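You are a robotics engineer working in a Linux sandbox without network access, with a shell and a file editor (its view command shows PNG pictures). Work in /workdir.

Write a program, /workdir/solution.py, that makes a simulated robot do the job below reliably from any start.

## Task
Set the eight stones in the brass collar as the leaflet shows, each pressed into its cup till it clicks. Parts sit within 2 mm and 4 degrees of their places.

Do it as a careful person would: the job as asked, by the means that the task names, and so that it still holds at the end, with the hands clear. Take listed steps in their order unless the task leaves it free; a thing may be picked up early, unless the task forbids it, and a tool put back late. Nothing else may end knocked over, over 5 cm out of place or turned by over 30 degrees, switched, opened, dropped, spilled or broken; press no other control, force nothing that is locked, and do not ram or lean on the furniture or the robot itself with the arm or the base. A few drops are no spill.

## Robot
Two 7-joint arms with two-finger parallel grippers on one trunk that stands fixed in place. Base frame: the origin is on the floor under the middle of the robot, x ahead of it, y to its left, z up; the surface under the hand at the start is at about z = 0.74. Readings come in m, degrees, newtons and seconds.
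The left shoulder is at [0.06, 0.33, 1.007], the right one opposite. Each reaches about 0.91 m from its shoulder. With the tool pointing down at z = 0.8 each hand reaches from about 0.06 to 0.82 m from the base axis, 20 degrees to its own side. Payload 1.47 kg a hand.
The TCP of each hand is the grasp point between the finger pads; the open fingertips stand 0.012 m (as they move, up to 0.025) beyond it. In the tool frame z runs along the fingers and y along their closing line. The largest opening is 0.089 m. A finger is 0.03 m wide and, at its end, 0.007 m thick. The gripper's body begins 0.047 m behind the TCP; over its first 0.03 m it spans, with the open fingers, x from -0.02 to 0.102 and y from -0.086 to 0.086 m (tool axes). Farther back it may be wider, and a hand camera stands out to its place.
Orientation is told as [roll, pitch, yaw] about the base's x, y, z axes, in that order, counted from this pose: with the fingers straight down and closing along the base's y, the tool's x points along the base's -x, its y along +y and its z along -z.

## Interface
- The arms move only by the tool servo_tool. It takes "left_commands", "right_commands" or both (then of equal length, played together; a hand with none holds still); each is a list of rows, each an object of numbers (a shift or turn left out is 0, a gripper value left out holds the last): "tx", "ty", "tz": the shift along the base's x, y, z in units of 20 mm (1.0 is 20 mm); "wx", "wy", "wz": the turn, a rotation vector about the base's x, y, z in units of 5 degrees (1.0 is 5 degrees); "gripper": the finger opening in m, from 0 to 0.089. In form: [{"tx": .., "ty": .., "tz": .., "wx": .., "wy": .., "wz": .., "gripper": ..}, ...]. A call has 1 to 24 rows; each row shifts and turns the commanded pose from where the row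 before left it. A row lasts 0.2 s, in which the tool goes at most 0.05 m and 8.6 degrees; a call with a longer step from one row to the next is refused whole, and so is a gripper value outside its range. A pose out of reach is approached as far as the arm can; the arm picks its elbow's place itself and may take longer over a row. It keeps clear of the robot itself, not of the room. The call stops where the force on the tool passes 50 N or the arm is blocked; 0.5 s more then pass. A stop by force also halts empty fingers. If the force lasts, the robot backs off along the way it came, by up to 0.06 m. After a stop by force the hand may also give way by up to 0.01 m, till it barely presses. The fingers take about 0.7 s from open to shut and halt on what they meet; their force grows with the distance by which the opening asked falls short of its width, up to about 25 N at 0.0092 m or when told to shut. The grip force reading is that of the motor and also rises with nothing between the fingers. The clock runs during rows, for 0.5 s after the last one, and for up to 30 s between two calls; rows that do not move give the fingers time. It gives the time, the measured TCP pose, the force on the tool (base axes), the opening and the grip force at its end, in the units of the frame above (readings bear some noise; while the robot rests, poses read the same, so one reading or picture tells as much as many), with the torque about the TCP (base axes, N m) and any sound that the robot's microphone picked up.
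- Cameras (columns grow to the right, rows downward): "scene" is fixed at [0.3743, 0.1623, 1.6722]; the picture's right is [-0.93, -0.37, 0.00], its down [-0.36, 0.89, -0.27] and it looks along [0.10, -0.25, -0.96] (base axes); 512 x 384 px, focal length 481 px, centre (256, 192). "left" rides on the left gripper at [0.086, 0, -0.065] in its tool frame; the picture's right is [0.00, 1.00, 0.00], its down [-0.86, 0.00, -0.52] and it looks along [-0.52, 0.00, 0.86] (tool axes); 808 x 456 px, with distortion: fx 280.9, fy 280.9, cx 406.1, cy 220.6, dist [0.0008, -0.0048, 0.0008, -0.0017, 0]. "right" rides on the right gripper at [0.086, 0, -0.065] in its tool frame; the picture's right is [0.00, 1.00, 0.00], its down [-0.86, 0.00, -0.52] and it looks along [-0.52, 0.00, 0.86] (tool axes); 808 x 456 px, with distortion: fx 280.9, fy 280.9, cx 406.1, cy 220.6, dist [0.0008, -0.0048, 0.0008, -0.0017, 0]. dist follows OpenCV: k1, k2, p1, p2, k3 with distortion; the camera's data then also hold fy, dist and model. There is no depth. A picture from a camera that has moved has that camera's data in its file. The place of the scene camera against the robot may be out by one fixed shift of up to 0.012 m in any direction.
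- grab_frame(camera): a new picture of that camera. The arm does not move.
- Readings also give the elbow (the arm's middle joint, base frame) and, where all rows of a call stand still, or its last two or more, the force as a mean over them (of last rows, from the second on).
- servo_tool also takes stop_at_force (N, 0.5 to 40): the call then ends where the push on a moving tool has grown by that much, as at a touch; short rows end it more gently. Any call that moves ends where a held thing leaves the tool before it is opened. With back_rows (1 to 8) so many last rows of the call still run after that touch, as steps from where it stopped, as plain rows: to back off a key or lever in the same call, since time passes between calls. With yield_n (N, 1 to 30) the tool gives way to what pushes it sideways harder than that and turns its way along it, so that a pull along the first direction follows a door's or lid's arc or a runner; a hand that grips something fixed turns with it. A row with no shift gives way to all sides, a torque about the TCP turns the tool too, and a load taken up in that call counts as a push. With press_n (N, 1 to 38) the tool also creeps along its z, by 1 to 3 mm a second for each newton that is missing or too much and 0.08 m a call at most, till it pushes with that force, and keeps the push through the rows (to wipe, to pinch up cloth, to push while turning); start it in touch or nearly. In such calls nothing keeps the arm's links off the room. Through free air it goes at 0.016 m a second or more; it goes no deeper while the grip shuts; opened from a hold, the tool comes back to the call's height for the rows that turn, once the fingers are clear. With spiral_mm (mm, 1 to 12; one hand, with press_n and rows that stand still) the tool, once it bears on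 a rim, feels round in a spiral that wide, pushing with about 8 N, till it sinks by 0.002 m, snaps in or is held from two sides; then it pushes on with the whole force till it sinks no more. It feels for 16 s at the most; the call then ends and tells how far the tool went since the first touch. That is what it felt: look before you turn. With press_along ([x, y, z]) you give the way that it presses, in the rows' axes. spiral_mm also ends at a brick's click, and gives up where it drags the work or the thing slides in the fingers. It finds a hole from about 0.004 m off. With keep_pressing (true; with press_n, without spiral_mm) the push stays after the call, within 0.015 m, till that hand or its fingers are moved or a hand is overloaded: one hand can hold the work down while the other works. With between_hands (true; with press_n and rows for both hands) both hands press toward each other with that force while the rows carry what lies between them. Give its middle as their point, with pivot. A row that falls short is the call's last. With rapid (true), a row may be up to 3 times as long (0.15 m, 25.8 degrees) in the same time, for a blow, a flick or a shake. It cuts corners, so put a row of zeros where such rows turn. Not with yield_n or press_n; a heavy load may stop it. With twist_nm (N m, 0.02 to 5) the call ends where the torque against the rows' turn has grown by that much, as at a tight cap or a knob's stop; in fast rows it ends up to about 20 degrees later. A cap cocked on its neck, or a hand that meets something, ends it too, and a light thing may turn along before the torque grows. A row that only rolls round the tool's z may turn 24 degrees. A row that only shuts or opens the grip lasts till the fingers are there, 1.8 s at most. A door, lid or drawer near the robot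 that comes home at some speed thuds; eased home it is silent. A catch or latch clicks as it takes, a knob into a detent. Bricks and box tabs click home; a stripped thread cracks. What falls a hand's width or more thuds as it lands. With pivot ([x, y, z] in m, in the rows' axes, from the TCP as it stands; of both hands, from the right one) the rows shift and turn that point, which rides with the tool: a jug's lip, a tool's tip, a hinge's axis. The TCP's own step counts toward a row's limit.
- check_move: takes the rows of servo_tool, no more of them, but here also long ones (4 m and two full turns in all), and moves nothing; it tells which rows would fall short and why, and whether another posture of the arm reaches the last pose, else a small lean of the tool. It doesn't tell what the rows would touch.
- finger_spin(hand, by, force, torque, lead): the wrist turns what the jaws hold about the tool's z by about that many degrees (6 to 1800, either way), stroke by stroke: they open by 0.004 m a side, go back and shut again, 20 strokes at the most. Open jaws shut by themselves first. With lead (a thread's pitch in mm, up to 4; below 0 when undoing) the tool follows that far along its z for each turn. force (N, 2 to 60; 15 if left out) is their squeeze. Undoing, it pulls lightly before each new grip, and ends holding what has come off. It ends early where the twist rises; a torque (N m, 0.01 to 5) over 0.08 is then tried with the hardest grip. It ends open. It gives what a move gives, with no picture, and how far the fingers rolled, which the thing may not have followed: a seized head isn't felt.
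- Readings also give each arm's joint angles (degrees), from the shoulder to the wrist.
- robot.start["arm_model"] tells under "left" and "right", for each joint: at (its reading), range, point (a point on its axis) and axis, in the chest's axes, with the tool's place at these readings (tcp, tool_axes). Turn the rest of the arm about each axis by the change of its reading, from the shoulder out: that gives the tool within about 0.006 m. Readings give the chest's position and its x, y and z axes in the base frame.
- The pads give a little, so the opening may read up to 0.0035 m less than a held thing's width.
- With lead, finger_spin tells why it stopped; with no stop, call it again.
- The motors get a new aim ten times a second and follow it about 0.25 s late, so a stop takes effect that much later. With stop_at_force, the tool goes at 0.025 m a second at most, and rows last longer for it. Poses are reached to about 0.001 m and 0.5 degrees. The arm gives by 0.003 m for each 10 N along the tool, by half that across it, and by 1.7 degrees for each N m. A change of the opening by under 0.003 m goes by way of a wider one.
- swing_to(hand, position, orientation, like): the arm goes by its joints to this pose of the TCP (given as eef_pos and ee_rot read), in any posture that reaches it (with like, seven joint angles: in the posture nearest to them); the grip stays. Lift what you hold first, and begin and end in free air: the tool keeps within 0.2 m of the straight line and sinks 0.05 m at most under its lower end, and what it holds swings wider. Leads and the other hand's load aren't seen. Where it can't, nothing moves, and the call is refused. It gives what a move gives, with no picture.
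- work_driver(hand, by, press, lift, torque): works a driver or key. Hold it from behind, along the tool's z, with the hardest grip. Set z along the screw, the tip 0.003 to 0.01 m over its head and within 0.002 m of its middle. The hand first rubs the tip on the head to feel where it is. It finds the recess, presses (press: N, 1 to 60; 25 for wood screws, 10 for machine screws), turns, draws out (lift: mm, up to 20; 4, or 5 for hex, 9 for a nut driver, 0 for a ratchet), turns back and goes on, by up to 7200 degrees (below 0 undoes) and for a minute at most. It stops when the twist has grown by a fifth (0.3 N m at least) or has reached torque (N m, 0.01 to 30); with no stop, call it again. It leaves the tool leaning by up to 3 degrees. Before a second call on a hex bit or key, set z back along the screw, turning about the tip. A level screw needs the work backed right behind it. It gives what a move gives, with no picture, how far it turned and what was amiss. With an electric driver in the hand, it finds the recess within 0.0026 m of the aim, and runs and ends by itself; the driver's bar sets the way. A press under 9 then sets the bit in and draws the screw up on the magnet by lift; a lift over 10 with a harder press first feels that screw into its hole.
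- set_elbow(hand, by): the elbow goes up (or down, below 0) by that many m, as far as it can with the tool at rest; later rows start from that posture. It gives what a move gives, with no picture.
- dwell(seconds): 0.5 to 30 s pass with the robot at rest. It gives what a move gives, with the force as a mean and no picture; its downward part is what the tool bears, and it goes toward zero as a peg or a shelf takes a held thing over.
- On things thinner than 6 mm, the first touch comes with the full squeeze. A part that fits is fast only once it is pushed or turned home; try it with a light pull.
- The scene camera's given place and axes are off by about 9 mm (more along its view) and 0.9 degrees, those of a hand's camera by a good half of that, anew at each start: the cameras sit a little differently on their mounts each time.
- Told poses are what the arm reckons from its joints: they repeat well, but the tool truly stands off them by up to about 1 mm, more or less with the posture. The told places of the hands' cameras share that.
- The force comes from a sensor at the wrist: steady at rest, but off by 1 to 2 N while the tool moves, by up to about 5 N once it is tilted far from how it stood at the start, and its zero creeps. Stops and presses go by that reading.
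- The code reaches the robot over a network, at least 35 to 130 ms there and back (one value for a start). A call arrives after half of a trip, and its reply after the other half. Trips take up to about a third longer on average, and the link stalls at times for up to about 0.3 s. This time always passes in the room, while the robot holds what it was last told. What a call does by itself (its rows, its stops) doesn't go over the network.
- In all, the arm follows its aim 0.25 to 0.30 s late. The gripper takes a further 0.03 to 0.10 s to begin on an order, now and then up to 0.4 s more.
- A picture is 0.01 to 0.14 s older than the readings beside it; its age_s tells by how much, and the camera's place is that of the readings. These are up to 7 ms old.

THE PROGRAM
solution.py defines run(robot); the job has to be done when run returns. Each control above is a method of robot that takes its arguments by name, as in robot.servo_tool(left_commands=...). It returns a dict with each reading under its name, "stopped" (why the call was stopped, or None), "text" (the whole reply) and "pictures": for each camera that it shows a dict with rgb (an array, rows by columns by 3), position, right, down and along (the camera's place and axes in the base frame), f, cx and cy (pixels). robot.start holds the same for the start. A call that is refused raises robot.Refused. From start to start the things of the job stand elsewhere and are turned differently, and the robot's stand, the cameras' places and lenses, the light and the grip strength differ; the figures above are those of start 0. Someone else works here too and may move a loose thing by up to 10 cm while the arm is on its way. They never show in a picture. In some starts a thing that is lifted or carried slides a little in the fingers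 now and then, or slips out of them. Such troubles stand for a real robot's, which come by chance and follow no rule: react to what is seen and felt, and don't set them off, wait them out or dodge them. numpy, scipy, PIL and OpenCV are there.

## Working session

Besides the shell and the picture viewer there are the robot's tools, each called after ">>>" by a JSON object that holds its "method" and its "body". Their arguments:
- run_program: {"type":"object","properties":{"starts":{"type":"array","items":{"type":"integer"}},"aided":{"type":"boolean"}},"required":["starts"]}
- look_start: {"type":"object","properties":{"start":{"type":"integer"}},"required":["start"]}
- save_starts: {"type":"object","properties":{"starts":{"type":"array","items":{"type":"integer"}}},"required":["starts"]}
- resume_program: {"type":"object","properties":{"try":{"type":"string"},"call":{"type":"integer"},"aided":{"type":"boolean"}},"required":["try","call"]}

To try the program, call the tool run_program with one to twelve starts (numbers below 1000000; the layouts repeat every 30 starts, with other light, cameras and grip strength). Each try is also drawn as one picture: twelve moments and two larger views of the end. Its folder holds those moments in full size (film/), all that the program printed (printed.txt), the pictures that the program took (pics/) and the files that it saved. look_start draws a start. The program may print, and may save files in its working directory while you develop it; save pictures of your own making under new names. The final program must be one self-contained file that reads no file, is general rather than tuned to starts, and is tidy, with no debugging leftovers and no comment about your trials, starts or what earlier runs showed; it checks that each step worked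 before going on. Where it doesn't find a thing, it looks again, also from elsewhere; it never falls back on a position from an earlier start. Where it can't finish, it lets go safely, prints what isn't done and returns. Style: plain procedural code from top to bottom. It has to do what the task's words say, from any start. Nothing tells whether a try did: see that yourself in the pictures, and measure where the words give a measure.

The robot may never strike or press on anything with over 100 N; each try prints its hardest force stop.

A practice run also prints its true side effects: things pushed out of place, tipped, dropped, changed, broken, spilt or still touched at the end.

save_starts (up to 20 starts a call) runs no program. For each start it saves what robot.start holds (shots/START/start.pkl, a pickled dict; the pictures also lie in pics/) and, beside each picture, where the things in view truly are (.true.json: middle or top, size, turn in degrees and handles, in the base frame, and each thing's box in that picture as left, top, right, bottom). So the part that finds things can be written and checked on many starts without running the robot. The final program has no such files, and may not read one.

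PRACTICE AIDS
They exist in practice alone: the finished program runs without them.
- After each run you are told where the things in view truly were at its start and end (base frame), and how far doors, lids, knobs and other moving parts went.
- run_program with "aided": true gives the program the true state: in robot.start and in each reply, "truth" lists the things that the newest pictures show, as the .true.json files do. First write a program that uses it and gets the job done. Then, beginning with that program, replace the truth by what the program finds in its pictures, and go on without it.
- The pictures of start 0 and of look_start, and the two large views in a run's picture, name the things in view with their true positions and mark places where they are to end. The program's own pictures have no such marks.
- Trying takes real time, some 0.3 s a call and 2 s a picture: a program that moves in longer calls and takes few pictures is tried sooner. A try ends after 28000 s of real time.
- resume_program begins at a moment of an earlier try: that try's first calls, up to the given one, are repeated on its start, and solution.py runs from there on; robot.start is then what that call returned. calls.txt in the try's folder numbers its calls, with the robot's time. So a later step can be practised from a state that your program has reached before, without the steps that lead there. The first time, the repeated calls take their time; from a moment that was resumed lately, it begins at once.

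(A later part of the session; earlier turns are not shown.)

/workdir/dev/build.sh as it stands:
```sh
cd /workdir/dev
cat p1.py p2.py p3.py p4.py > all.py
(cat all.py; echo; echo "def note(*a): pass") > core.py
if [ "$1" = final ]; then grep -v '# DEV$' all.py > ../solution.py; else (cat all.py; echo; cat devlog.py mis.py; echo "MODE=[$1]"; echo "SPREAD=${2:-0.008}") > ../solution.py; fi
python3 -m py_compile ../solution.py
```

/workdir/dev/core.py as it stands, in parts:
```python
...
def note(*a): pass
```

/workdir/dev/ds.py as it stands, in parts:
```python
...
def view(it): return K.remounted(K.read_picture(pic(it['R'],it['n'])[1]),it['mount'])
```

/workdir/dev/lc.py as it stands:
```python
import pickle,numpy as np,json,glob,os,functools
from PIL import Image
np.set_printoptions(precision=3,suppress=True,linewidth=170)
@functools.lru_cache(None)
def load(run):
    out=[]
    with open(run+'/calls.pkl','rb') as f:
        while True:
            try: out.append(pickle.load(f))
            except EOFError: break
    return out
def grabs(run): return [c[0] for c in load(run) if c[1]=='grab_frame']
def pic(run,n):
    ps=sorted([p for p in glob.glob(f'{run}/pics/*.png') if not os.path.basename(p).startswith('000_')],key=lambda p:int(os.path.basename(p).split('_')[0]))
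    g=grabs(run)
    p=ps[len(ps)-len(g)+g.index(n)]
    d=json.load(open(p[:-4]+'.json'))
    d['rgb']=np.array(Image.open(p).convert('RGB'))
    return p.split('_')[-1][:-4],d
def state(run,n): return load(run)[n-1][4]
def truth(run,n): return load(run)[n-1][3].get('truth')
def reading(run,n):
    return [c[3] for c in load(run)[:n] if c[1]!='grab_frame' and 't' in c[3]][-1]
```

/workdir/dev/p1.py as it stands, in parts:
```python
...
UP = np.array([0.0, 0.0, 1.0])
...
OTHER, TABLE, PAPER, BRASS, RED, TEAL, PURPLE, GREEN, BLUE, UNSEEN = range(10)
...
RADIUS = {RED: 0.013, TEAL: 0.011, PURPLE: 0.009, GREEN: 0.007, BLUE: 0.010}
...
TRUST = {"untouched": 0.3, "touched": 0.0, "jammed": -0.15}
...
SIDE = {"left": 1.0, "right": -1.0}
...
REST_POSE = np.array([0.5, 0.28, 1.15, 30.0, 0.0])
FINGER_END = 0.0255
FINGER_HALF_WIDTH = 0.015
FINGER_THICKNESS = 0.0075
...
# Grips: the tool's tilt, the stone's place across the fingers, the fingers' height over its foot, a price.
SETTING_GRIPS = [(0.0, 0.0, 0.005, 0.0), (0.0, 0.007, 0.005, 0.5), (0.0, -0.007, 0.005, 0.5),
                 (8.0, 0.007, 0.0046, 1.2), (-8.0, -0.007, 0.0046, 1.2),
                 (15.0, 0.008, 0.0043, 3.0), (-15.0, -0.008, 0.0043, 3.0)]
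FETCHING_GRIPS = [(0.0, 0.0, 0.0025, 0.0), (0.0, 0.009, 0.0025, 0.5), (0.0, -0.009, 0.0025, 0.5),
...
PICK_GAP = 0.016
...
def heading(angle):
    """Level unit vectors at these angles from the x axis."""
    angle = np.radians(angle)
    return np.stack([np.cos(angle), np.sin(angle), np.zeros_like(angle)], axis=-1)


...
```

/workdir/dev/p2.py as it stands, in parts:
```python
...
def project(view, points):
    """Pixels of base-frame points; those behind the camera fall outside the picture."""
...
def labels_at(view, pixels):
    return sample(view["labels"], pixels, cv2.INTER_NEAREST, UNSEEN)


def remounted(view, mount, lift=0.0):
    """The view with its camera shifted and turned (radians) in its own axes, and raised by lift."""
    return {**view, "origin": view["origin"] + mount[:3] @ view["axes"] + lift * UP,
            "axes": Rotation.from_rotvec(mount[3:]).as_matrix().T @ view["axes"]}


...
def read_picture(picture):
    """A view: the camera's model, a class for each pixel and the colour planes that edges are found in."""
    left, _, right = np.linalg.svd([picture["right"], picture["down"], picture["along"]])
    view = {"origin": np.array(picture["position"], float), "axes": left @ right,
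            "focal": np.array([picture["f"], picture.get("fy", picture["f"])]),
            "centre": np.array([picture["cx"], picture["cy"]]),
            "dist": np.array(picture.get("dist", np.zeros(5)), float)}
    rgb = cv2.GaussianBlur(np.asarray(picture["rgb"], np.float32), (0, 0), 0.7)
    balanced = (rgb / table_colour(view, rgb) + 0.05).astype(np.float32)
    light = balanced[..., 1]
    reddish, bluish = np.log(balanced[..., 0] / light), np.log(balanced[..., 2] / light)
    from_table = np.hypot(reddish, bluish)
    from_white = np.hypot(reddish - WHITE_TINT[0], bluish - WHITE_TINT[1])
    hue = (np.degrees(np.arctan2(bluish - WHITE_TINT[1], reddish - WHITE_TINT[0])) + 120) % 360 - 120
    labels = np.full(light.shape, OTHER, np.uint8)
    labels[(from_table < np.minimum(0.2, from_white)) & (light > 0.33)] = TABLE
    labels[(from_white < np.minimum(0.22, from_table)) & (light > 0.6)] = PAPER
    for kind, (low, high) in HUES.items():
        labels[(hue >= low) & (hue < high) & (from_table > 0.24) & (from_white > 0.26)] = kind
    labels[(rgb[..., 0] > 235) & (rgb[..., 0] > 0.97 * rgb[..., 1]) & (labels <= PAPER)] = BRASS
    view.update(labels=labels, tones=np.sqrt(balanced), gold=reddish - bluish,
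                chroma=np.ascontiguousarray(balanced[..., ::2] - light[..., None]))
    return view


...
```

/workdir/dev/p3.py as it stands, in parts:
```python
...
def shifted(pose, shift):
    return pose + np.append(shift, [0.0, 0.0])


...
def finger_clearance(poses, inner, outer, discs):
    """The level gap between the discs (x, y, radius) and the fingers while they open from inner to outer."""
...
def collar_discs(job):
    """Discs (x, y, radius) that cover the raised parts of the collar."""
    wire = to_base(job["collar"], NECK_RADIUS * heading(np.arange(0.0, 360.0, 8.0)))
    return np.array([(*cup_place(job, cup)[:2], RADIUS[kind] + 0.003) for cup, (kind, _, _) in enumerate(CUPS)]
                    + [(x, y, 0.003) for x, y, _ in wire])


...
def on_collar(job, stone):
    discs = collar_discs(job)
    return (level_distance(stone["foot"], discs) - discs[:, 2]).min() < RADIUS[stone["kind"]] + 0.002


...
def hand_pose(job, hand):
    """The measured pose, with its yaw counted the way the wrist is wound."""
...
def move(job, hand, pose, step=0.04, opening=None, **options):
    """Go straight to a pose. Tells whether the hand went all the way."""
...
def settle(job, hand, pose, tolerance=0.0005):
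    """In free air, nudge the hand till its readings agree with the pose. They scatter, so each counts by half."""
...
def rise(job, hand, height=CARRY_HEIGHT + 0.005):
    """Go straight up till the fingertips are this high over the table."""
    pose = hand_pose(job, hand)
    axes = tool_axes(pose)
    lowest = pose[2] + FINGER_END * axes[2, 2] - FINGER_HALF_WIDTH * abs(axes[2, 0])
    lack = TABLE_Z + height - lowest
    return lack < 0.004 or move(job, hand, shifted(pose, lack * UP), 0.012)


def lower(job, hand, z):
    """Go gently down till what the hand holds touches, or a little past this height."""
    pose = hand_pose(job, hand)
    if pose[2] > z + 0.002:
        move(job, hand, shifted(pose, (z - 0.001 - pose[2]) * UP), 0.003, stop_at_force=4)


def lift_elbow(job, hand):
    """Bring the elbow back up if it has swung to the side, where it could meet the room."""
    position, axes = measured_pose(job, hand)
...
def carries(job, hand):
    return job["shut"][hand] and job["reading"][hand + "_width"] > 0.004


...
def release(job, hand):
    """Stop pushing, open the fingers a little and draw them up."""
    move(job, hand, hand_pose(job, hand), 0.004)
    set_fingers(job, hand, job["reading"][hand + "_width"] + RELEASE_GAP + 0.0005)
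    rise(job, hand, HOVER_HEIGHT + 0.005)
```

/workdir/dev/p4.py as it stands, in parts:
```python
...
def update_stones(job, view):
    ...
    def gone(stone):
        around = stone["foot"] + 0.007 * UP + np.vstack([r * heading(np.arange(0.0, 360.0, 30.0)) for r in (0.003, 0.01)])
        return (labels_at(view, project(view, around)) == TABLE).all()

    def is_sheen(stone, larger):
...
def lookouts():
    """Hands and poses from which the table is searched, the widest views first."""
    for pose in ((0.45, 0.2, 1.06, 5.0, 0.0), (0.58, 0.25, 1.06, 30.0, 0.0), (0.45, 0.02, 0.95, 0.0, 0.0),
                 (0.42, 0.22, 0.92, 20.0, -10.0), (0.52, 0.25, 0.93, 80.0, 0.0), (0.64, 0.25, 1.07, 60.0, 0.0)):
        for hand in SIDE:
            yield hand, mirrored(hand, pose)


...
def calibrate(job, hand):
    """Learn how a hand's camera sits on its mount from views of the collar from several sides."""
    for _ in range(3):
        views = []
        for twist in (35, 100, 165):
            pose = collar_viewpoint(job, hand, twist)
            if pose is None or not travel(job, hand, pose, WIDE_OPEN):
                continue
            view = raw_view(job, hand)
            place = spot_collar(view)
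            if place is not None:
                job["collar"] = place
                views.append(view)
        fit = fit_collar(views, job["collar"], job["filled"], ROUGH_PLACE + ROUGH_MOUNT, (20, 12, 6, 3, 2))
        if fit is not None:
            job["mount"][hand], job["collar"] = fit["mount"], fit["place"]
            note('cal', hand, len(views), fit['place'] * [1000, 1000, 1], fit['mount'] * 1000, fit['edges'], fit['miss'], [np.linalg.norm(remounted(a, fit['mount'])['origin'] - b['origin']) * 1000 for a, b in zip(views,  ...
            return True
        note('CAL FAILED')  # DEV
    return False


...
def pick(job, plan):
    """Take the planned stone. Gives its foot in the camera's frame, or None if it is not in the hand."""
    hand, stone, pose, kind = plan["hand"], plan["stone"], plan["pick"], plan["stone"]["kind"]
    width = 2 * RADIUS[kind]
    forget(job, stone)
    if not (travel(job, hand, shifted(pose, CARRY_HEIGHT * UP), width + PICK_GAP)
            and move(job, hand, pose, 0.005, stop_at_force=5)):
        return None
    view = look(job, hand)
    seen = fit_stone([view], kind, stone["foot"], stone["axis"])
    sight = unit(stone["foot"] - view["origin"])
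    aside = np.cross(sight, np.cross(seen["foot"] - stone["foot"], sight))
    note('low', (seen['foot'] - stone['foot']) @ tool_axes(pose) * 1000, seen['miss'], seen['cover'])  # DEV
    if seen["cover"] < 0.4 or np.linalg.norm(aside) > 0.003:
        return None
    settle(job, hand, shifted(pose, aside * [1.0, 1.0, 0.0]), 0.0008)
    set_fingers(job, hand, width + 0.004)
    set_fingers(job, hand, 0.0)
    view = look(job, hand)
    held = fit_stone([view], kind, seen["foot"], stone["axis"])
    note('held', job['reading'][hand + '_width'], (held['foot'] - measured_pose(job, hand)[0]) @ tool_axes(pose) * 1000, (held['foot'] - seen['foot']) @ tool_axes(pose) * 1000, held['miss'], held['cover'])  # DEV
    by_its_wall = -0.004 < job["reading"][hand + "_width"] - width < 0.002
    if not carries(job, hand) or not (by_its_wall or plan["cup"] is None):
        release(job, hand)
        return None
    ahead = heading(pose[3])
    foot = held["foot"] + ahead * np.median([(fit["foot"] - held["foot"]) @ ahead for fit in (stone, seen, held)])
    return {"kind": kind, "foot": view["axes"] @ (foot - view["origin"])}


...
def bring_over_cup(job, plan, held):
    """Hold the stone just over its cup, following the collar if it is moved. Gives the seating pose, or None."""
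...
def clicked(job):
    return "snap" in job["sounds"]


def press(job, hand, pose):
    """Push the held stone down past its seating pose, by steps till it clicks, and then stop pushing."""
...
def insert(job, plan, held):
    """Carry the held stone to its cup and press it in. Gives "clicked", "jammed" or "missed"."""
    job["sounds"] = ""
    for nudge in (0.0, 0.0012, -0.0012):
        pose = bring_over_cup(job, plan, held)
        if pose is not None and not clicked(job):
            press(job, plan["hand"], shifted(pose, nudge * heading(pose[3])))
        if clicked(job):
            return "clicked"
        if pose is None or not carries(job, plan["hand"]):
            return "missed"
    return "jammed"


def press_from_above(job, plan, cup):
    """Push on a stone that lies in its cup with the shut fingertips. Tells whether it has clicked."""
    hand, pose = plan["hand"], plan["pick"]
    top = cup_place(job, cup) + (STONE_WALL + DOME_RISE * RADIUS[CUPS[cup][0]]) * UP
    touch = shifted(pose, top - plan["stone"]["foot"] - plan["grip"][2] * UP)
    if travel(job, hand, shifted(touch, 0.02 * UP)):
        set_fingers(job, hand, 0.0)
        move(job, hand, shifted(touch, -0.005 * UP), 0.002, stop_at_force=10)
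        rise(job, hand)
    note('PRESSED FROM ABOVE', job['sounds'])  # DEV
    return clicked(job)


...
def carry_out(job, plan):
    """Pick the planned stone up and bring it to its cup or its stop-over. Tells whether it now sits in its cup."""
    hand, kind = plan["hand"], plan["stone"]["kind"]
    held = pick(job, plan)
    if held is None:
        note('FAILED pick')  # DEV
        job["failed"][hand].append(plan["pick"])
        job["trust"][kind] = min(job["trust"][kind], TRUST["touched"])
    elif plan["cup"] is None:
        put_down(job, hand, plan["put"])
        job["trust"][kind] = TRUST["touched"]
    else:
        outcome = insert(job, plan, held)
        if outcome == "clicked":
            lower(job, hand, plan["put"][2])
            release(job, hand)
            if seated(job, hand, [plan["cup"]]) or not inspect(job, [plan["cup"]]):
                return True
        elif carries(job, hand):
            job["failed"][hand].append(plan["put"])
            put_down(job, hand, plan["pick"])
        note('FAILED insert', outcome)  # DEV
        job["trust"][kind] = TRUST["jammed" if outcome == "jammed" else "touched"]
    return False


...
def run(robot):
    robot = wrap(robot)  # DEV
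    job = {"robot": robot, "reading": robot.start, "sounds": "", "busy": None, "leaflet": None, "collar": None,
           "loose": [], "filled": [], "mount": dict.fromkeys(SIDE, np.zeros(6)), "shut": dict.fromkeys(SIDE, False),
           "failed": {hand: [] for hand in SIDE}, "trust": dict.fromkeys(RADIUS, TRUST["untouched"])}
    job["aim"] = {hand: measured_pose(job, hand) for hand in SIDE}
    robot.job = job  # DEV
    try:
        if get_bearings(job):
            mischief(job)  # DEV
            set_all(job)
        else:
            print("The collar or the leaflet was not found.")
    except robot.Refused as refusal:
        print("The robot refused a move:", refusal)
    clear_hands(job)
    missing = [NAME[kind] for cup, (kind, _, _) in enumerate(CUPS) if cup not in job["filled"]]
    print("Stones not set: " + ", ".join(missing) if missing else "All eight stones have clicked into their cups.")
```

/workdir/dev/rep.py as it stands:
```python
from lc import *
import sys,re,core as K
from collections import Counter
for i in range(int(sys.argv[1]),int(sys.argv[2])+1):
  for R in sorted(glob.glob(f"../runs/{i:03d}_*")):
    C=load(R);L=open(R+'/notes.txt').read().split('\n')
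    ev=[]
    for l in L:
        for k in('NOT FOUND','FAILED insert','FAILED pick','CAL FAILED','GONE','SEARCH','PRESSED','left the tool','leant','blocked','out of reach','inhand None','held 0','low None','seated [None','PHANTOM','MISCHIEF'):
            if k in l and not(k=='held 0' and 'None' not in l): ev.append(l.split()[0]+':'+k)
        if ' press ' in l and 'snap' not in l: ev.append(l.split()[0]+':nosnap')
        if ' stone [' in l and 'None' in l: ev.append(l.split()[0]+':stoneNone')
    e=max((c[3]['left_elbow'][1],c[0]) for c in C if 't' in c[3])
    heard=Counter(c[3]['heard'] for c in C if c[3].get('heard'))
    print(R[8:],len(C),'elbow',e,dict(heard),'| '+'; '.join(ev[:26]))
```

View /workdir/dev/a.png

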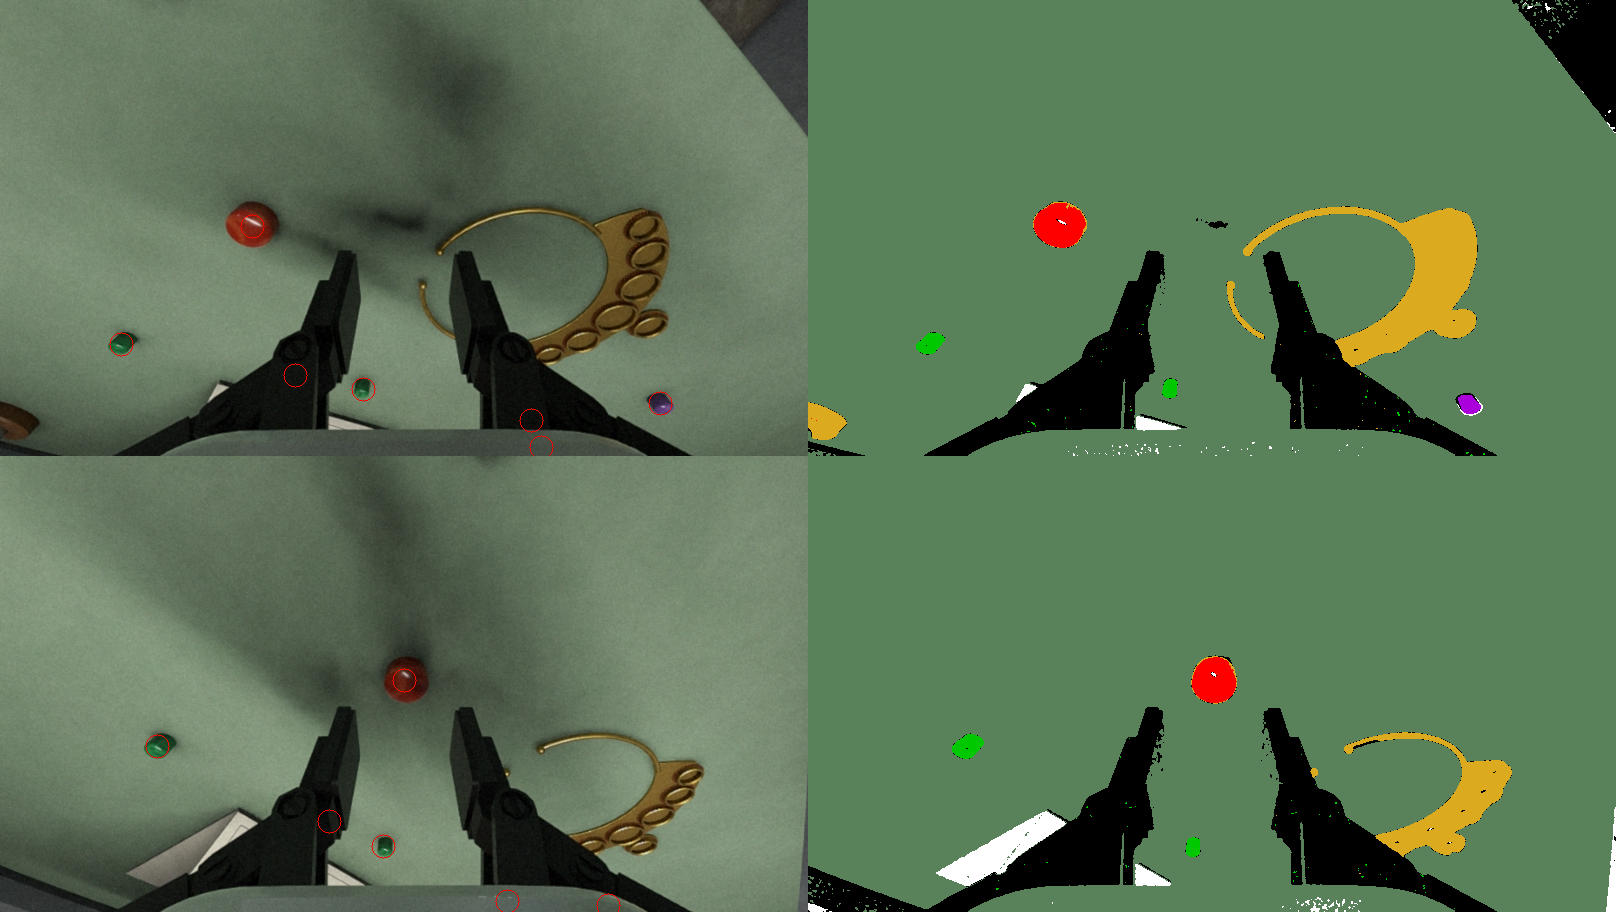

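```bash
cd /workdir/dev; cat ed.py; mkdir -p bak18; cp p?.py bak18/; python3 - <<'E'
def sub(f,a,b):
    s=open(f).read(); assert s.count(a)==1,(f,a,s.count(a)); open(f,'w').write(s.replace(a,b))
sub('p1.py','''SETTING_GRIPS = [(0.0, 0.0, 0.005, 0.0), (0.0, 0.007, 0.005, 0.5), (0.0, -0.007, 0.005, 0.5),
                 (8.0, 0.007, 0.0046, 1.2), (-8.0, -0.007, 0.0046, 1.2),
                 (15.0, 0.008, 0.0043, 3.0), (-15.0, -0.008, 0.0043, 3.0)]''','''SETTING_GRIPS = [(0.0, 0.0, 0.0048, 0.0), (0.0, 0.007, 0.0048, 0.5), (0.0, -0.007, 0.0048, 0.5),
                 (8.0, 0.007, 0.0044, 1.2), (-8.0, -0.007, 0.0044, 1.2),
                 (15.0, 0.008, 0.0042, 3.0), (-15.0, -0.008, 0.0042, 3.0)]''')
sub('p1.py','FINGER_END = 0.0255\n','FINGER_END = 0.0254\n')
sub('p2.py','''    labels[(rgb[..., 0] > 235) & (rgb[..., 0] > 0.97 * rgb[..., 1]) & (labels <= PAPER)] = BRASS
''','''    glare = (labels <= PAPER) & (rgb[..., 0] > 235) & (rgb[..., 0] > 0.97 * rgb[..., 1])
    labels[glare | ((labels <= TABLE) & (light > 1.4) & (reddish > 0.06) & (reddish > bluish))] = BRASS
''')
sub('p2.py','''def remounted(view, mount, lift=0.0):
    """The view with its camera shifted and turned (radians) in its own axes, and raised by lift."""
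    return {**view, "origin": view["origin"] + mount[:3] @ view["axes"] + lift * UP,''','''def remounted(view, mount):
    """The view with its camera shifted and turned (radians) in its own axes."""
    return {**view, "origin": view["origin"] + mount[:3] @ view["axes"],''')
sub('p3.py','''    pose = hand_pose(job, hand)
    if pose[2] > z + 0.002:
        move(job, hand, shifted(pose, (z - 0.001 - pose[2]) * UP), 0.003, stop_at_force=4)
''','''    pose = hand_pose(job, hand)
    height = pose[2] - job["sag"][hand] - z
    if height > 0.002:
        move(job, hand, shifted(pose, -(height + 0.0015) * UP), 0.003, stop_at_force=4)


def feel_table(job, hand, pose, height):
    """From a pose that has the fingertips this high, touch the table to learn how much lower they truly are."""
    if not move(job, hand, shifted(pose, -(height + 0.008) * UP), 0.001, stop_at_force=3):
        swung_up = 2.5 * (job["reading"][hand + "_width"] - 0.019) ** 2  # the fingers open along an arc
        sag = hand_pose(job, hand)[2] + swung_up - (pose[2] - height)
        note('sag', hand, sag * 1000, pose[4], job['reading'][hand + '_ft_force'])  # DEV
        if abs(sag) < 0.0035:
            job["sag"][hand] = sag
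    else: note('sag NOT FOUND')  # DEV
''')
sub('p4.py','''        return (labels_at(view, project(view, around)) == TABLE).all()
''','''        pixels = project(view, around)
        behind_gripper = pixels[:, 1].max() > view["centre"][1] + 0.6 * view["focal"][1]
        return not behind_gripper and (labels_at(view, pixels) == TABLE).all()
''')
sub('p4.py','''    for _ in range(3):
        views = []
        for twist in (35, 100, 165):
''','''    for twists in ((35, 100, 165), (55, 125, 195), (40, 80, 145), (70, 140, 210)):
        views = []
        for twist in twists:
''')
sub('p4.py','''    settle(job, hand, shifted(pose, aside * [1.0, 1.0, 0.0]), 0.0008)
''','''    if not on_collar(job, stone) and finger_clearance(pose[None], width, width + PICK_GAP, collar_discs(job))[0] > 0.01:
        feel_table(job, hand, pose, plan["grip"][2])
    pose = shifted(pose, [*aside[:2], job["sag"][hand]])
    move(job, hand, pose, 0.003)
    settle(job, hand, pose, 0.0007)
''')
sub('p4.py','''    """Carry the held stone to its cup and press it in. Gives "clicked", "jammed" or "missed"."""
    job["sounds"] = ""
    for nudge in (0.0, 0.0012, -0.0012):
        pose = bring_over_cup(job, plan, held)
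        if pose is not None and not clicked(job):
            press(job, plan["hand"], shifted(pose, nudge * heading(pose[3])))
        if clicked(job):
            return "clicked"
        if pose is None or not carries(job, plan["hand"]):
            return "missed"
    return "jammed"
''','''    """Carry the held stone to its cup and press it in. Gives "clicked", "jammed" or "missed".

    A stone that goes in without a click, as the fingers bear on the rim, is left there to be pressed from above.
    """
    hand = plan["hand"]
    job["sounds"] = ""
    for nudge in (0.0, 0.0012, -0.0012):
        pose = bring_over_cup(job, plan, held)
        if pose is not None and not clicked(job):
            press(job, hand, shifted(pose, nudge * heading(pose[3])))
        if clicked(job):
            return "clicked"
        if pose is None or not carries(job, hand):
            return "missed"
        if hand_pose(job, hand)[2] < pose[2] + 0.001:
            release(job, hand)
            return "clicked" if clicked(job) else "missed"
    return "jammed"
''')
sub('p4.py','''            lower(job, hand, plan["put"][2])
            release(job, hand)
            if seated''','''            if job["shut"][hand]:
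                lower(job, hand, plan["put"][2])
                release(job, hand)
            if seated''')
sub('p4.py','shifted(touch, -0.005 * UP), 0.002','shifted(touch, -0.009 * UP), 0.002')
sub('p4.py','''    for hand in SIDE:
        calibrate(job, hand)
''','''    if not all(calibrate(job, hand) for hand in SIDE):
        return False
''')
sub('p4.py','''           "failed": {hand: [] for hand in SIDE}, "trust": dict.fromkeys(RADIUS, TRUST["untouched"])}''','''           "sag": dict.fromkeys(SIDE, 0.0), "failed": {hand: [] for hand in SIDE},
           "trust": dict.fromkeys(RADIUS, TRUST["untouched"])}''')
E
sh build.sh; python3 gl.py '018_*' '017_*' '011_*' | head -8; cat t22.py | head -40
```

```text
def sub(f,a,b):
    s=open(f).read(); assert s.count(a)==1,(f,a,s.count(a)); open(f,'w').write(s.replace(a,b))
def fn(f,name,new):
    import re
    s=open(f).read()
    m=re.search(r'^def '+name+r'\(.*?(?=^\S|\Z)',s,re.S|re.M); assert m,name
    open(f,'w').write(s[:m.start()]+(new.strip('\n')+'\n\n\n' if new.strip() else '')+s[m.end():])
468
('018_start38', 170, np.float64(0.069), array([0.68, 1.09]), array([205., 180., 127.]), 1.22, 203)
('018_start38', 337, np.float64(0.045), array([0.98, 1.2 ]), array([173.5, 199. , 174. ]), 1.21, 179)
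('018_start38', 173, np.float64(0.044), array([0.48, 0.48]), array([74., 72., 47.]), 1.17, 195)
('018_start40', 256, np.float64(0.042), array([0.57, 0.57]), array([69., 85., 68.]), 1.17, 180)
('017_start12', 574, np.float64(0.04), array([0.4 , 0.44]), array([49. , 55. , 40.5]), 1.34, 185)
('018_start36', 272, np.float64(0.038), array([0.45, 0.61]), array([60.5, 73. , 61.5]), 1.19, 149)
('018_start38', 184, np.float64(0.038), array([0.43, 0.81]), array([149.5, 150. , 129. ]), 1.24, 204)
import core as K,pickle,json,sys,numpy as np
from multiprocessing import Pool
np.set_printoptions(suppress=True,precision=3,linewidth=170)
def one(s):
    st=pickle.load(open(f'../shots/{s}/start.pkl','rb'));T={}
    for c in ['scene','left','right']:
        for t in json.load(open(f'../shots/{s}/pics/000_{c}.true.json'))['things']: T[(t['name'],tuple(t['centre']))]=t
    T=list(T.values());V=[K.read_picture(st['pictures'][c]) for c in('left','right')]
    got=[];K.note=lambda *a:got.append(a)
    lf=K.spot_leaflet(V);score=got[-1][2]
    t=[t for t in T if 'collar' in t['name']][0];C=np.r_[(t['centre']-.034*K.heading(t['yaw']-90))[:2],t['yaw']-90]
    L=[t for t in T if t['name']=='leaflet']
    le=None if lf is None or not L else K.to_local(lf,L[0]['centre'])[:2]
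    f=K.best_fit(K.fit_collar([v],K.spot_collar(v),[],K.ROUGH_PLACE+K.ROUGH_MOUNT) for v in V)
    out=[]
    if score<.7 or le is None or np.abs(le-[.096,0]).max()>.02: out.append(f'leaflet {score:.2f} {le}')
    if f is None or K.level_distance(f['place'],C)>.02: out.append(f'collar {f and f["place"]} true {C}')
    j={'collar':C,'leaflet':lf,'loose':[],'filled':[]}
    if lf is not None:
        for v in V: K.update_stones(j,v)
        for x in j['loose']:
            if not any(t['name'].startswith(K.NAME[x['kind']]) and K.level_distance(t['centre'],x['foot'])<.03 for t in T): out.append(f"PH {K.NAME[x['kind']]} {x['foot'][:2]} r{x['range']:.2f}")
        for t in T:
            if 'stone' in t['name'] and not any(t['name'].startswith(K.NAME[x['kind']]) and K.level_distance(t['centre'],x['foot'])<.03 for x in j['loose']):
                px=[K.project(v,t['centre']).round() for v in V]
                if any(30<p[0]<778 and 25<p[1]<285 for p in px): out.append(f"MISS {t['name'][:5]} {t['centre'][:2]} {px[0]}{px[1]}")
    return s,out
if __name__=='__main__':
    with Pool(2) as p:
        for s,o in p.map(one,list(range(30))+list(range(900,960))):
            if o: print(s,'; '.join(o))
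```

```bash
cd /workdir/dev; python3 - <<'E'
from ed import sub
sub('p4.py','''            return "clicked" if clicked(job) else "missed"
''','''            return "missed"
''')
sub('p4.py','''            if job["shut"][hand]:
                lower(job, hand, plan["put"][2])
                release(job, hand)
''','''            lower(job, hand, plan["put"][2])
            release(job, hand)
''')
E
sh build.sh; time python3 t22.py | cut -c1-200
```

```text
0 leaflet 0.72 None
1 leaflet 0.81 None
2 leaflet 0.85 None
5 leaflet 0.60 [ 0.095 -0.031]
7 MISS green [0.487, -0.157] [239. 198.][518.  15.]
9 leaflet 0.82 None
10 leaflet 0.69 None
12 leaflet 0.78 None
14 leaflet 0.74 None
15 leaflet 0.77 None
17 leaflet 0.79 None
20 leaflet 0.67 [0.099 0.001]
23 leaflet 0.76 None
25 leaflet 0.78 None
27 leaflet 0.76 None
901 leaflet 0.79 None
904 leaflet 0.85 None
906 leaflet 0.66 None
907 leaflet 0.80 None
908 leaflet 0.74 None
909 leaflet 0.67 None
912 leaflet 0.75 None
913 leaflet 0.87 None
915 leaflet 0.78 None
917 leaflet 0.66 None
921 leaflet 0.74 None
923 leaflet 0.81 None; MISS green [0.68, -0.334] [106. 277.][283. 293.]
925 leaflet 0.85 None
926 leaflet 0.73 None
927 leaflet 0.78 None
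931 leaflet 0.73 None
936 leaflet 0.61 None
937 leaflet 0.66 None
938 leaflet 0.71 None
939 leaflet 0.72 None
940 leaflet 0.83 None
942 leaflet 0.80 None
944 leaflet 0.84 None
945 leaflet 0.74 None; MISS green [0.721, -0.145] [156. 288.][383. 282.]
947 leaflet 0.77 None
951 leaflet 0.74 None
953 leaflet 0.79 None
955 leaflet 0.80 None
957 leaflet 0.80 None
real	1m35.907s
user	2m47.884s
sys	0m4.708s
```

>>> {"method": "run_program", "body": {"starts": [45,47,48,49,56,57,58,59]}}

```text
start 45: the program ran to its end; ended at 633 s after 465 calls; force stops 0; side effects: none; picture: runs/020_start45/film.png
truly, at the start (base frame, m): brass collar middle [0.506, 0.116, 0.743], turned -167.0 degrees; red carnelian stone middle [0.554, -0.088, 0.748], turned 68.0 degrees; teal turquoise stone middle [0.64, 0.225, 0.747], turned 171.0 degrees; teal turquoise stone middle [0.689, -0.012, 0.747], turned -42.0 degrees; purple amethyst stone middle [0.459, -0.158, 0.747], turned 66.0 degrees; purple amethyst stone middle [0.549, 0.308, 0.747], turned 18.0 degrees; green malachite stone middle [0.678, 0.048, 0.746], turned 26.0 degrees; green malachite stone middle [0.721, -0.144, 0.746], turned -83.0 degrees; blue lapis stone middle [0.681, 0.283, 0.747], turned 15.0 degrees; chipped bead middle [0.55, -0.42, 0.758], turned -90.0 degrees
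truly, at the end (base frame, m): brass collar middle [0.51, 0.118, 0.743], turned -166.0 degrees; red carnelian stone middle [0.498, 0.168, 0.75], turned 85.0 degrees; teal turquoise stone middle [0.469, 0.155, 0.749], turned 152.0 degrees; teal turquoise stone middle [0.53, 0.17, 0.749], turned -13.0 degrees; purple amethyst stone middle [0.557, 0.162, 0.749], turned -152.0 degrees; purple amethyst stone middle [0.449, 0.135, 0.749], turned -2.0 degrees; green malachite stone middle [0.438, 0.113, 0.749], turned 44.0 degrees; green malachite stone middle [0.577, 0.148, 0.749], turned 38.0 degrees; blue lapis stone middle [0.49, 0.199, 0.749], turned 44.0 degrees; chipped bead middle [0.55, -0.42, 0.758], turned -90.0 degrees; bead board middle [0.55, -0.47, 0.75], turned -90.0 degrees
All eight stones have clicked into their cups.

start 47: the program ran to its end; ended at 497 s after 382 calls; force stops 0; side effects: none; picture: runs/020_start47/film.png
truly, at the start (base frame, m): brass collar middle [0.651, -0.003, 0.743], turned 77.0 degrees; red carnelian stone middle [0.612, -0.205, 0.748], turned -47.0 degrees; teal turquoise stone middle [0.572, -0.139, 0.747], turned 136.0 degrees; teal turquoise stone middle [0.696, -0.28, 0.747], turned 121.0 degrees; purple amethyst stone middle [0.545, -0.26, 0.747], turned -5.0 degrees; purple amethyst stone middle [0.592, 0.147, 0.747], turned -60.0 degrees; green malachite stone middle [0.689, 0.127, 0.746], turned -148.0 degrees; green malachite stone middle [0.811, 0.064, 0.746], turned -37.0 degrees; blue lapis stone middle [0.602, 0.225, 0.747], turned 5.0 degrees
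truly, at the end (base frame, m): brass collar middle [0.651, -0.002, 0.743], turned 77.0 degrees; red carnelian stone middle [0.701, -0.014, 0.75], turned -133.0 degrees; teal turquoise stone middle [0.703, 0.018, 0.749], turned 63.0 degrees; teal turquoise stone middle [0.688, -0.043, 0.749], turned 84.0 degrees; purple amethyst stone middle [0.668, -0.063, 0.749], turned -73.0 degrees; purple amethyst stone middle [0.694, 0.045, 0.749], turned -5.0 degrees; green malachite stone middle [0.68, 0.065, 0.749], turned -103.0 degrees; green malachite stone middle [0.647, -0.075, 0.749], turned -90.0 degrees; blue lapis stone middle [0.732, -0.021, 0.749], turned 87.0 degrees
All eight stones have clicked into their cups.

start 48: the program ran to its end; ended at 513 s after 409 calls; force stops 0; side effects: none; picture: runs/020_start48/film.png
truly, at the start (base frame, m): brass collar middle [0.456, 0.173, 0.743], turned -150.0 degrees; red carnelian stone middle [0.489, -0.191, 0.748], turned -179.0 degrees; teal turquoise stone middle [0.464, -0.055, 0.747], turned -17.0 degrees; teal turquoise stone middle [0.694, -0.291, 0.747], turned 129.0 degrees; purple amethyst stone middle [0.429, -0.095, 0.747], turned -6.0 degrees; purple amethyst stone middle [0.668, 0.174, 0.747], turned 117.0 degrees; green malachite stone middle [0.663, 0.105, 0.746], turned -75.0 degrees; green malachite stone middle [0.591, -0.137, 0.746], turned -126.0 degrees; blue lapis stone middle [0.672, 0.058, 0.747], turned 169.0 degrees
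truly, at the end (base frame, m): brass collar middle [0.457, 0.175, 0.743], turned -150.0 degrees; red carnelian stone middle [0.431, 0.22, 0.75], turned -156.0 degrees; teal turquoise stone middle [0.407, 0.199, 0.749], turned -3.0 degrees; teal turquoise stone middle [0.461, 0.23, 0.749], turned 129.0 degrees; purple amethyst stone middle [0.49, 0.23, 0.749], turned 150.0 degrees; purple amethyst stone middle [0.393, 0.174, 0.749], turned 121.0 degrees; green malachite stone middle [0.388, 0.151, 0.749], turned -68.0 degrees; green malachite stone middle [0.513, 0.222, 0.749], turned -100.0 degrees; blue lapis stone middle [0.415, 0.247, 0.749], turned -127.0 degrees
All eight stones have clicked into their cups.

start 49: the program ran to its end; ended at 458 s after 363 calls; force stops 0; side effects: none; picture: runs/020_start49/film.png
truly, at the start (base frame, m): brass collar middle [0.346, -0.081, 0.743], turned -20.0 degrees; red carnelian stone middle [0.406, -0.242, 0.748], turned -27.0 degrees; teal turquoise stone middle [0.59, 0.115, 0.747], turned 117.0 degrees; teal turquoise stone middle [0.403, -0.307, 0.747], turned 125.0 degrees; purple amethyst stone middle [0.474, -0.245, 0.747], turned -53.0 degrees; purple amethyst stone middle [0.544, 0.279, 0.747], turned 94.0 degrees; green malachite stone middle [0.435, 0.243, 0.746], turned 172.0 degrees; green malachite stone middle [0.313, -0.242, 0.746], turned 95.0 degrees; blue lapis stone middle [0.37, 0.077, 0.747], turned -170.0 degrees; leaflet middle [0.755, 0.079, 0.873], turned -91.0 degrees
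truly, at the end (base frame, m): brass collar middle [0.348, -0.082, 0.743], turned -20.0 degrees; red carnelian stone middle [0.331, -0.131, 0.75], turned -23.0 degrees; teal turquoise stone middle [0.363, -0.136, 0.749], turned 88.0 degrees; teal turquoise stone middle [0.303, -0.115, 0.749], turned 160.0 degrees; purple amethyst stone middle [0.391, -0.13, 0.749], turned -160.0 degrees; purple amethyst stone middle [0.285, -0.093, 0.749], turned 158.0 degrees; green malachite stone middle [0.276, -0.071, 0.749], turned -161.0 degrees; green malachite stone middle [0.412, -0.118, 0.749], turned 109.0 degrees; blue lapis stone middle [0.32, -0.161, 0.749], turned -139.0 degrees
All eight stones have clicked into their cups.

start 56: the program ran to its end; ended at 447 s after 357 calls; force stops 0; side effects: none; picture: runs/020_start56/film.png
truly, at the start (base frame, m): brass collar middle [0.562, 0.106, 0.743], turned -97.0 degrees; red carnelian stone middle [0.655, -0.074, 0.748], turned -15.0 degrees; teal turquoise stone middle [0.43, 0.351, 0.747], turned 122.0 degrees; teal turquoise stone middle [0.497, -0.089, 0.747], turned 17.0 degrees; purple amethyst stone middle [0.453, -0.254, 0.747], turned 22.0 degrees; purple amethyst stone middle [0.64, 0.39, 0.747], turned 100.0 degrees; green malachite stone middle [0.524, 0.238, 0.746], turned -168.0 degrees; green malachite stone middle [0.422, -0.022, 0.746], turned -75.0 degrees; blue lapis stone middle [0.589, 0.341, 0.747], turned 26.0 degrees; leaflet middle [0.844, 0.195, 0.873], turned -90.0 degrees
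truly, at the end (base frame, m): brass collar middle [0.562, 0.105, 0.743], turned -97.0 degrees; red carnelian stone middle [0.511, 0.112, 0.75], turned 3.0 degrees; teal turquoise stone middle [0.521, 0.142, 0.749], turned 122.0 degrees; teal turquoise stone middle [0.513, 0.08, 0.749], turned -18.0 degrees; purple amethyst stone middle [0.525, 0.054, 0.749], turned 17.0 degrees; purple amethyst stone middle [0.538, 0.165, 0.749], turned 78.0 degrees; green malachite stone middle [0.558, 0.178, 0.749], turned -173.0 degrees; green malachite stone middle [0.54, 0.036, 0.749], turned 7.0 degrees; blue lapis stone middle [0.479, 0.116, 0.749], turned -44.0 degrees; chipped bead middle [0.55, -0.47, 0.758], turned -90.0 degrees
All eight stones have clicked into their cups.

start 57: the program ran to its end; ended at 473 s after 385 calls; force stops 0; side effects: none; picture: runs/020_start57/film.png
truly, at the start (base frame, m): brass collar middle [0.6, -0.095, 0.743], turned -141.0 degrees; red carnelian stone middle [0.569, -0.273, 0.748], turned 116.0 degrees; teal turquoise stone middle [0.541, 0.337, 0.747], turned -139.0 degrees; teal turquoise stone middle [0.426, -0.071, 0.747], turned -166.0 degrees; purple amethyst stone middle [0.417, -0.158, 0.747], turned -165.0 degrees; purple amethyst stone middle [0.41, 0.106, 0.747], turned -81.0 degrees; green malachite stone middle [0.462, 0.291, 0.746], turned -179.0 degrees; green malachite stone middle [0.417, -0.245, 0.746], turned -38.0 degrees; blue lapis stone middle [0.526, 0.278, 0.747], turned -77.0 degrees; leaflet middle [0.859, -0.002, 0.873], turned -85.0 degrees
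truly, at the end (base frame, m): brass collar middle [0.601, -0.095, 0.743], turned -141.0 degrees; red carnelian stone middle [0.569, -0.055, 0.75], turned 123.0 degrees; teal turquoise stone middle [0.597, -0.039, 0.749], turned -174.0 degrees; teal turquoise stone middle [0.548, -0.079, 0.749], turned 108.0 degrees; purple amethyst stone middle [0.538, -0.106, 0.749], turned 132.0 degrees; purple amethyst stone middle [0.625, -0.035, 0.749], turned -109.0 degrees; green malachite stone middle [0.649, -0.039, 0.749], turned 133.0 degrees; green malachite stone middle [0.537, -0.13, 0.749], turned -46.0 degrees; blue lapis stone middle [0.549, -0.03, 0.749], turned -20.0 degrees
All eight stones have clicked into their cups.

start 58: the program ran to its end; ended at 420 s after 370 calls; force stops 0; side effects: none; picture: runs/020_start58/film.png
truly, at the start (base frame, m): brass collar middle [0.554, 0.059, 0.743], turned 151.0 degrees; red carnelian stone middle [0.538, -0.155, 0.748], turned 41.0 degrees; teal turquoise stone middle [0.654, 0.294, 0.747], turned -29.0 degrees; teal turquoise stone middle [0.488, -0.199, 0.747], turned -59.0 degrees; purple amethyst stone middle [0.601, -0.203, 0.747], turned -150.0 degrees; purple amethyst stone middle [0.523, 0.284, 0.747], turned 45.0 degrees; green malachite stone middle [0.621, 0.238, 0.746], turned -56.0 degrees; green malachite stone middle [0.363, 0.021, 0.746], turned -12.0 degrees; blue lapis stone middle [0.502, 0.228, 0.747], turned 81.0 degrees
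truly, at the end (base frame, m): brass collar middle [0.555, 0.059, 0.743], turned 151.0 degrees; red carnelian stone middle [0.58, 0.104, 0.75], turned 56.0 degrees; teal turquoise stone middle [0.55, 0.114, 0.749], turned 13.0 degrees; teal turquoise stone middle [0.605, 0.084, 0.749], turned -45.0 degrees; purple amethyst stone middle [0.521, 0.113, 0.749], turned -93.0 degrees; purple amethyst stone middle [0.619, 0.059, 0.749], turned 96.0 degrees; green malachite stone middle [0.499, 0.105, 0.749], turned -75.0 degrees; green malachite stone middle [0.624, 0.036, 0.749], turned -41.0 degrees; blue lapis stone middle [0.596, 0.132, 0.749], turned 82.0 degrees; chipped bead middle [0.5, -0.47, 0.758], turned -90.0 degrees
All eight stones have clicked into their cups.

start 59: the program ran to its end; ended at 440 s after 360 calls; force stops 0; side effects: none; picture: runs/020_start59/film.png
truly, at the start (base frame, m): brass collar middle [0.385, 0.03, 0.743], turned -100.0 degrees; red carnelian stone middle [0.624, -0.206, 0.748], turned -151.0 degrees; teal turquoise stone middle [0.521, 0.193, 0.747], turned -170.0 degrees; teal turquoise stone middle [0.383, -0.123, 0.747], turned -89.0 degrees; purple amethyst stone middle [0.422, -0.204, 0.747], turned 89.0 degrees; purple amethyst stone middle [0.46, 0.215, 0.747], turned -54.0 degrees; green malachite stone middle [0.42, 0.275, 0.746], turned 176.0 degrees; green malachite stone middle [0.602, -0.069, 0.746], turned 86.0 degrees; blue lapis stone middle [0.339, 0.206, 0.747], turned 124.0 degrees
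truly, at the end (base frame, m): brass collar middle [0.385, 0.031, 0.743], turned -100.0 degrees; red carnelian stone middle [0.335, 0.04, 0.75], turned -144.0 degrees; teal turquoise stone middle [0.346, 0.07, 0.749], turned -163.0 degrees; teal turquoise stone middle [0.335, 0.008, 0.749], turned -128.0 degrees; purple amethyst stone middle [0.345, -0.018, 0.749], turned 72.0 degrees; purple amethyst stone middle [0.365, 0.092, 0.749], turned -58.0 degrees; green malachite stone middle [0.386, 0.104, 0.749], turned 150.0 degrees; green malachite stone middle [0.36, -0.037, 0.749], turned 87.0 degrees; blue lapis stone middle [0.303, 0.046, 0.749], turned 75.0 degrees; chipped bead middle [0.45, -0.47, 0.758], turned -90.0 degrees
All eight stones have clicked into their cups.
```

```bash
cd /workdir/dev; python3 rep.py 20 20; cat > hs.py <<'E'
import glob,re,sys
for R in sorted(glob.glob('../runs/'+sys.argv[1])):
    out=[];sag={'left':0,'right':0}
    for l in open(f'{R}/notes.txt'):
        w=l.split()
        if w[1]=='PLAN': kind,hand,cup=w[2:5];tilt=float(w[5][1:]);felt=''
        if w[1]=='sag' and w[2]!='NOT': sag[hand]=float(w[3]);felt=f's{sag[hand]:+.1f}'
        if w[1]=='held':
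            z=float(re.findall(r'\[(.*?)\]',l)[0].split()[2]); out.append(f"| {w[0]} {kind[0]}{hand[0].upper()}{'f'*(cup=='None')} {felt} {z-25.3-sag[hand]:.1f}"+(f'T{tilt:.0f}' if tilt else '')+(' EMPTY' if float(w[2])<.004 else ''))
        if w[1]=='press':
            a=re.findall(r'\[(.*?)\]',l);out.append(('' if 'snap' in l else 'NO')+f"({float(a[0].split()[2]):.1f})")
        if 'FAILED insert' in l: out.append(w[3])
    print(R[8:],' '.join(out))
E
python3 hs.py '020_*'
```

```text
020_start45 465 elbow (0.4919, 1) {'snap': 8} | 289:nosnap; 290:nosnap; 291:nosnap; 295:FAILED insert; 313:PRESSED; 413:NOT FOUND; 420:FAILED insert; 424:NOT FOUND
020_start47 382 elbow (0.3631, 333) {'snap': 8} | 
020_start48 409 elbow (0.36, 1) {'snap': 8} | 61:NOT FOUND; 175:NOT FOUND
020_start49 363 elbow (0.4041, 250) {'snap': 8} | 43:GONE
020_start56 357 elbow (0.338, 319) {'snap': 8} | 121:GONE
020_start57 385 elbow (0.431, 1) {'snap': 8} | 57:left the tool; 57:FAILED insert
020_start58 370 elbow (0.4028, 7) {'snap': 8} | 40:GONE
020_start59 360 elbow (0.358, 282) {'snap': 8} | 
020_start45 | 57 rL s-2.9 4.6 (1.3) | 93 tL s-2.2 4.8 (0.9) | 125 tL s-3.3 5.3T8 (1.8) | 162 pL s-1.7 5.4 (0.1) | 204 pRf s-0.1 2.6 | 240 pL s-2.5 5.5 (-0.2) | 278 gL s-2.9 4.9 NO(3.2) NO(1.7) NO(0.7) missed | 337 gRf s-0.3 5.0T-22 | 370 gL s-2.6 4.7 (0.4) | 405 bL s-2.7 4.7 missed | 443 bL s-2.7 4.8 (1.7)
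020_start47 | 53 rR s-0.7 5.8T-8 (-0.1) | 90 tR s-0.5 4.7 (0.2) | 130 tR s-0.6 5.5T-8 (-0.7) | 170 pR s-0.5 4.9 (-0.4) | 212 pL s-0.5 4.6 (0.4) | 247 gL s-0.8 4.9 (0.4) | 276 gLf s-0.8 7.7T30 | 312 gR s-0.7 4.4 (-0.0) | 356 bL s-0.6 6.0T-15 (0.7)
020_start48 | 51 rRf s-0.0 2.2 | 84 rL s-0.6 4.9 (-0.2) | 123 tL s-0.9 5.1 (-0.0) | 164 tRf s-0.1 2.7 | 197 tL s-0.7 4.9 (0.4) | 233 pL s-0.9 4.9 (0.2) | 272 pL s-0.6 4.3 (-0.2) | 315 gL s-0.8 5.9 (0.1) | 349 gL s-0.9 5.8T-8 (-1.2) | 385 bL s-0.9 4.6 (0.6)
020_start49 | 65 rR s+0.5 5.0 (0.5) | 102 tR s+0.1 4.5 (0.2) | 141 tL s-1.6 4.5 (0.2) | 180 pL s-1.4 5.0 (-0.9) | 224 pR s+0.5 4.9 (0.1) | 266 gL s-0.7 5.0 (0.1) | 300 gL s-1.7 5.0 (0.7) | 337 bL s-1.0 4.8 (0.1)
020_start56 | 55 rR s-0.3 4.4 (0.5) | 96 tR s-0.3 4.8 (0.1) | 141 tL s+0.2 5.3 (0.9) | 180 pR s-0.2 4.7 (-0.0) | 220 pL s+0.2 5.1 (0.4) | 257 gL s+0.2 4.6 (0.7) | 295 gL s+0.1 4.9 (0.6) | 334 bL s+0.1 5.3 (0.1)
020_start57 | 55 rR s-0.3 4.9 missed | 81 rR s-0.2 5.0 (0.8) | 118 tR s-0.1 4.6 (0.3) | 161 tL s-0.4 4.8 (-0.3) | 203 pL s-0.5 4.5 (-0.3) | 244 pR s-0.0 4.7 (0.3) | 279 gR s-0.2 4.8 (0.4) | 321 gL s-0.2 5.3T8 (0.3) | 360 bL s-0.5 5.1 (0.3)
020_start58 | 59 rR s+0.1 4.5 (-0.1) | 100 tR s-0.1 5.2 (0.3) | 144 tL s-0.2 5.1 (0.2) | 184 pL s-0.2 5.3 (-0.5) | 227 pR s+0.1 4.1 (-0.0) | 266 gR s-0.2 5.1 (0.3) | 306 gL s-0.0 5.1 (0.1) | 346 bL s-0.2 5.2 (0.4)
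020_start59 | 57 rR s-0.0 5.3 (0.6) | 97 tR s-0.0 4.8 (0.4) | 140 tL s-0.2 5.2 (0.3) | 180 pL s-0.3 4.8 (-0.1) | 219 pR s-0.1 4.8 (0.3) | 255 gR s-0.0 4.5 (0.2) | 299 gL s-0.3 4.9 (0.1) | 335 bL s-0.1 4.8 (0.9)
```

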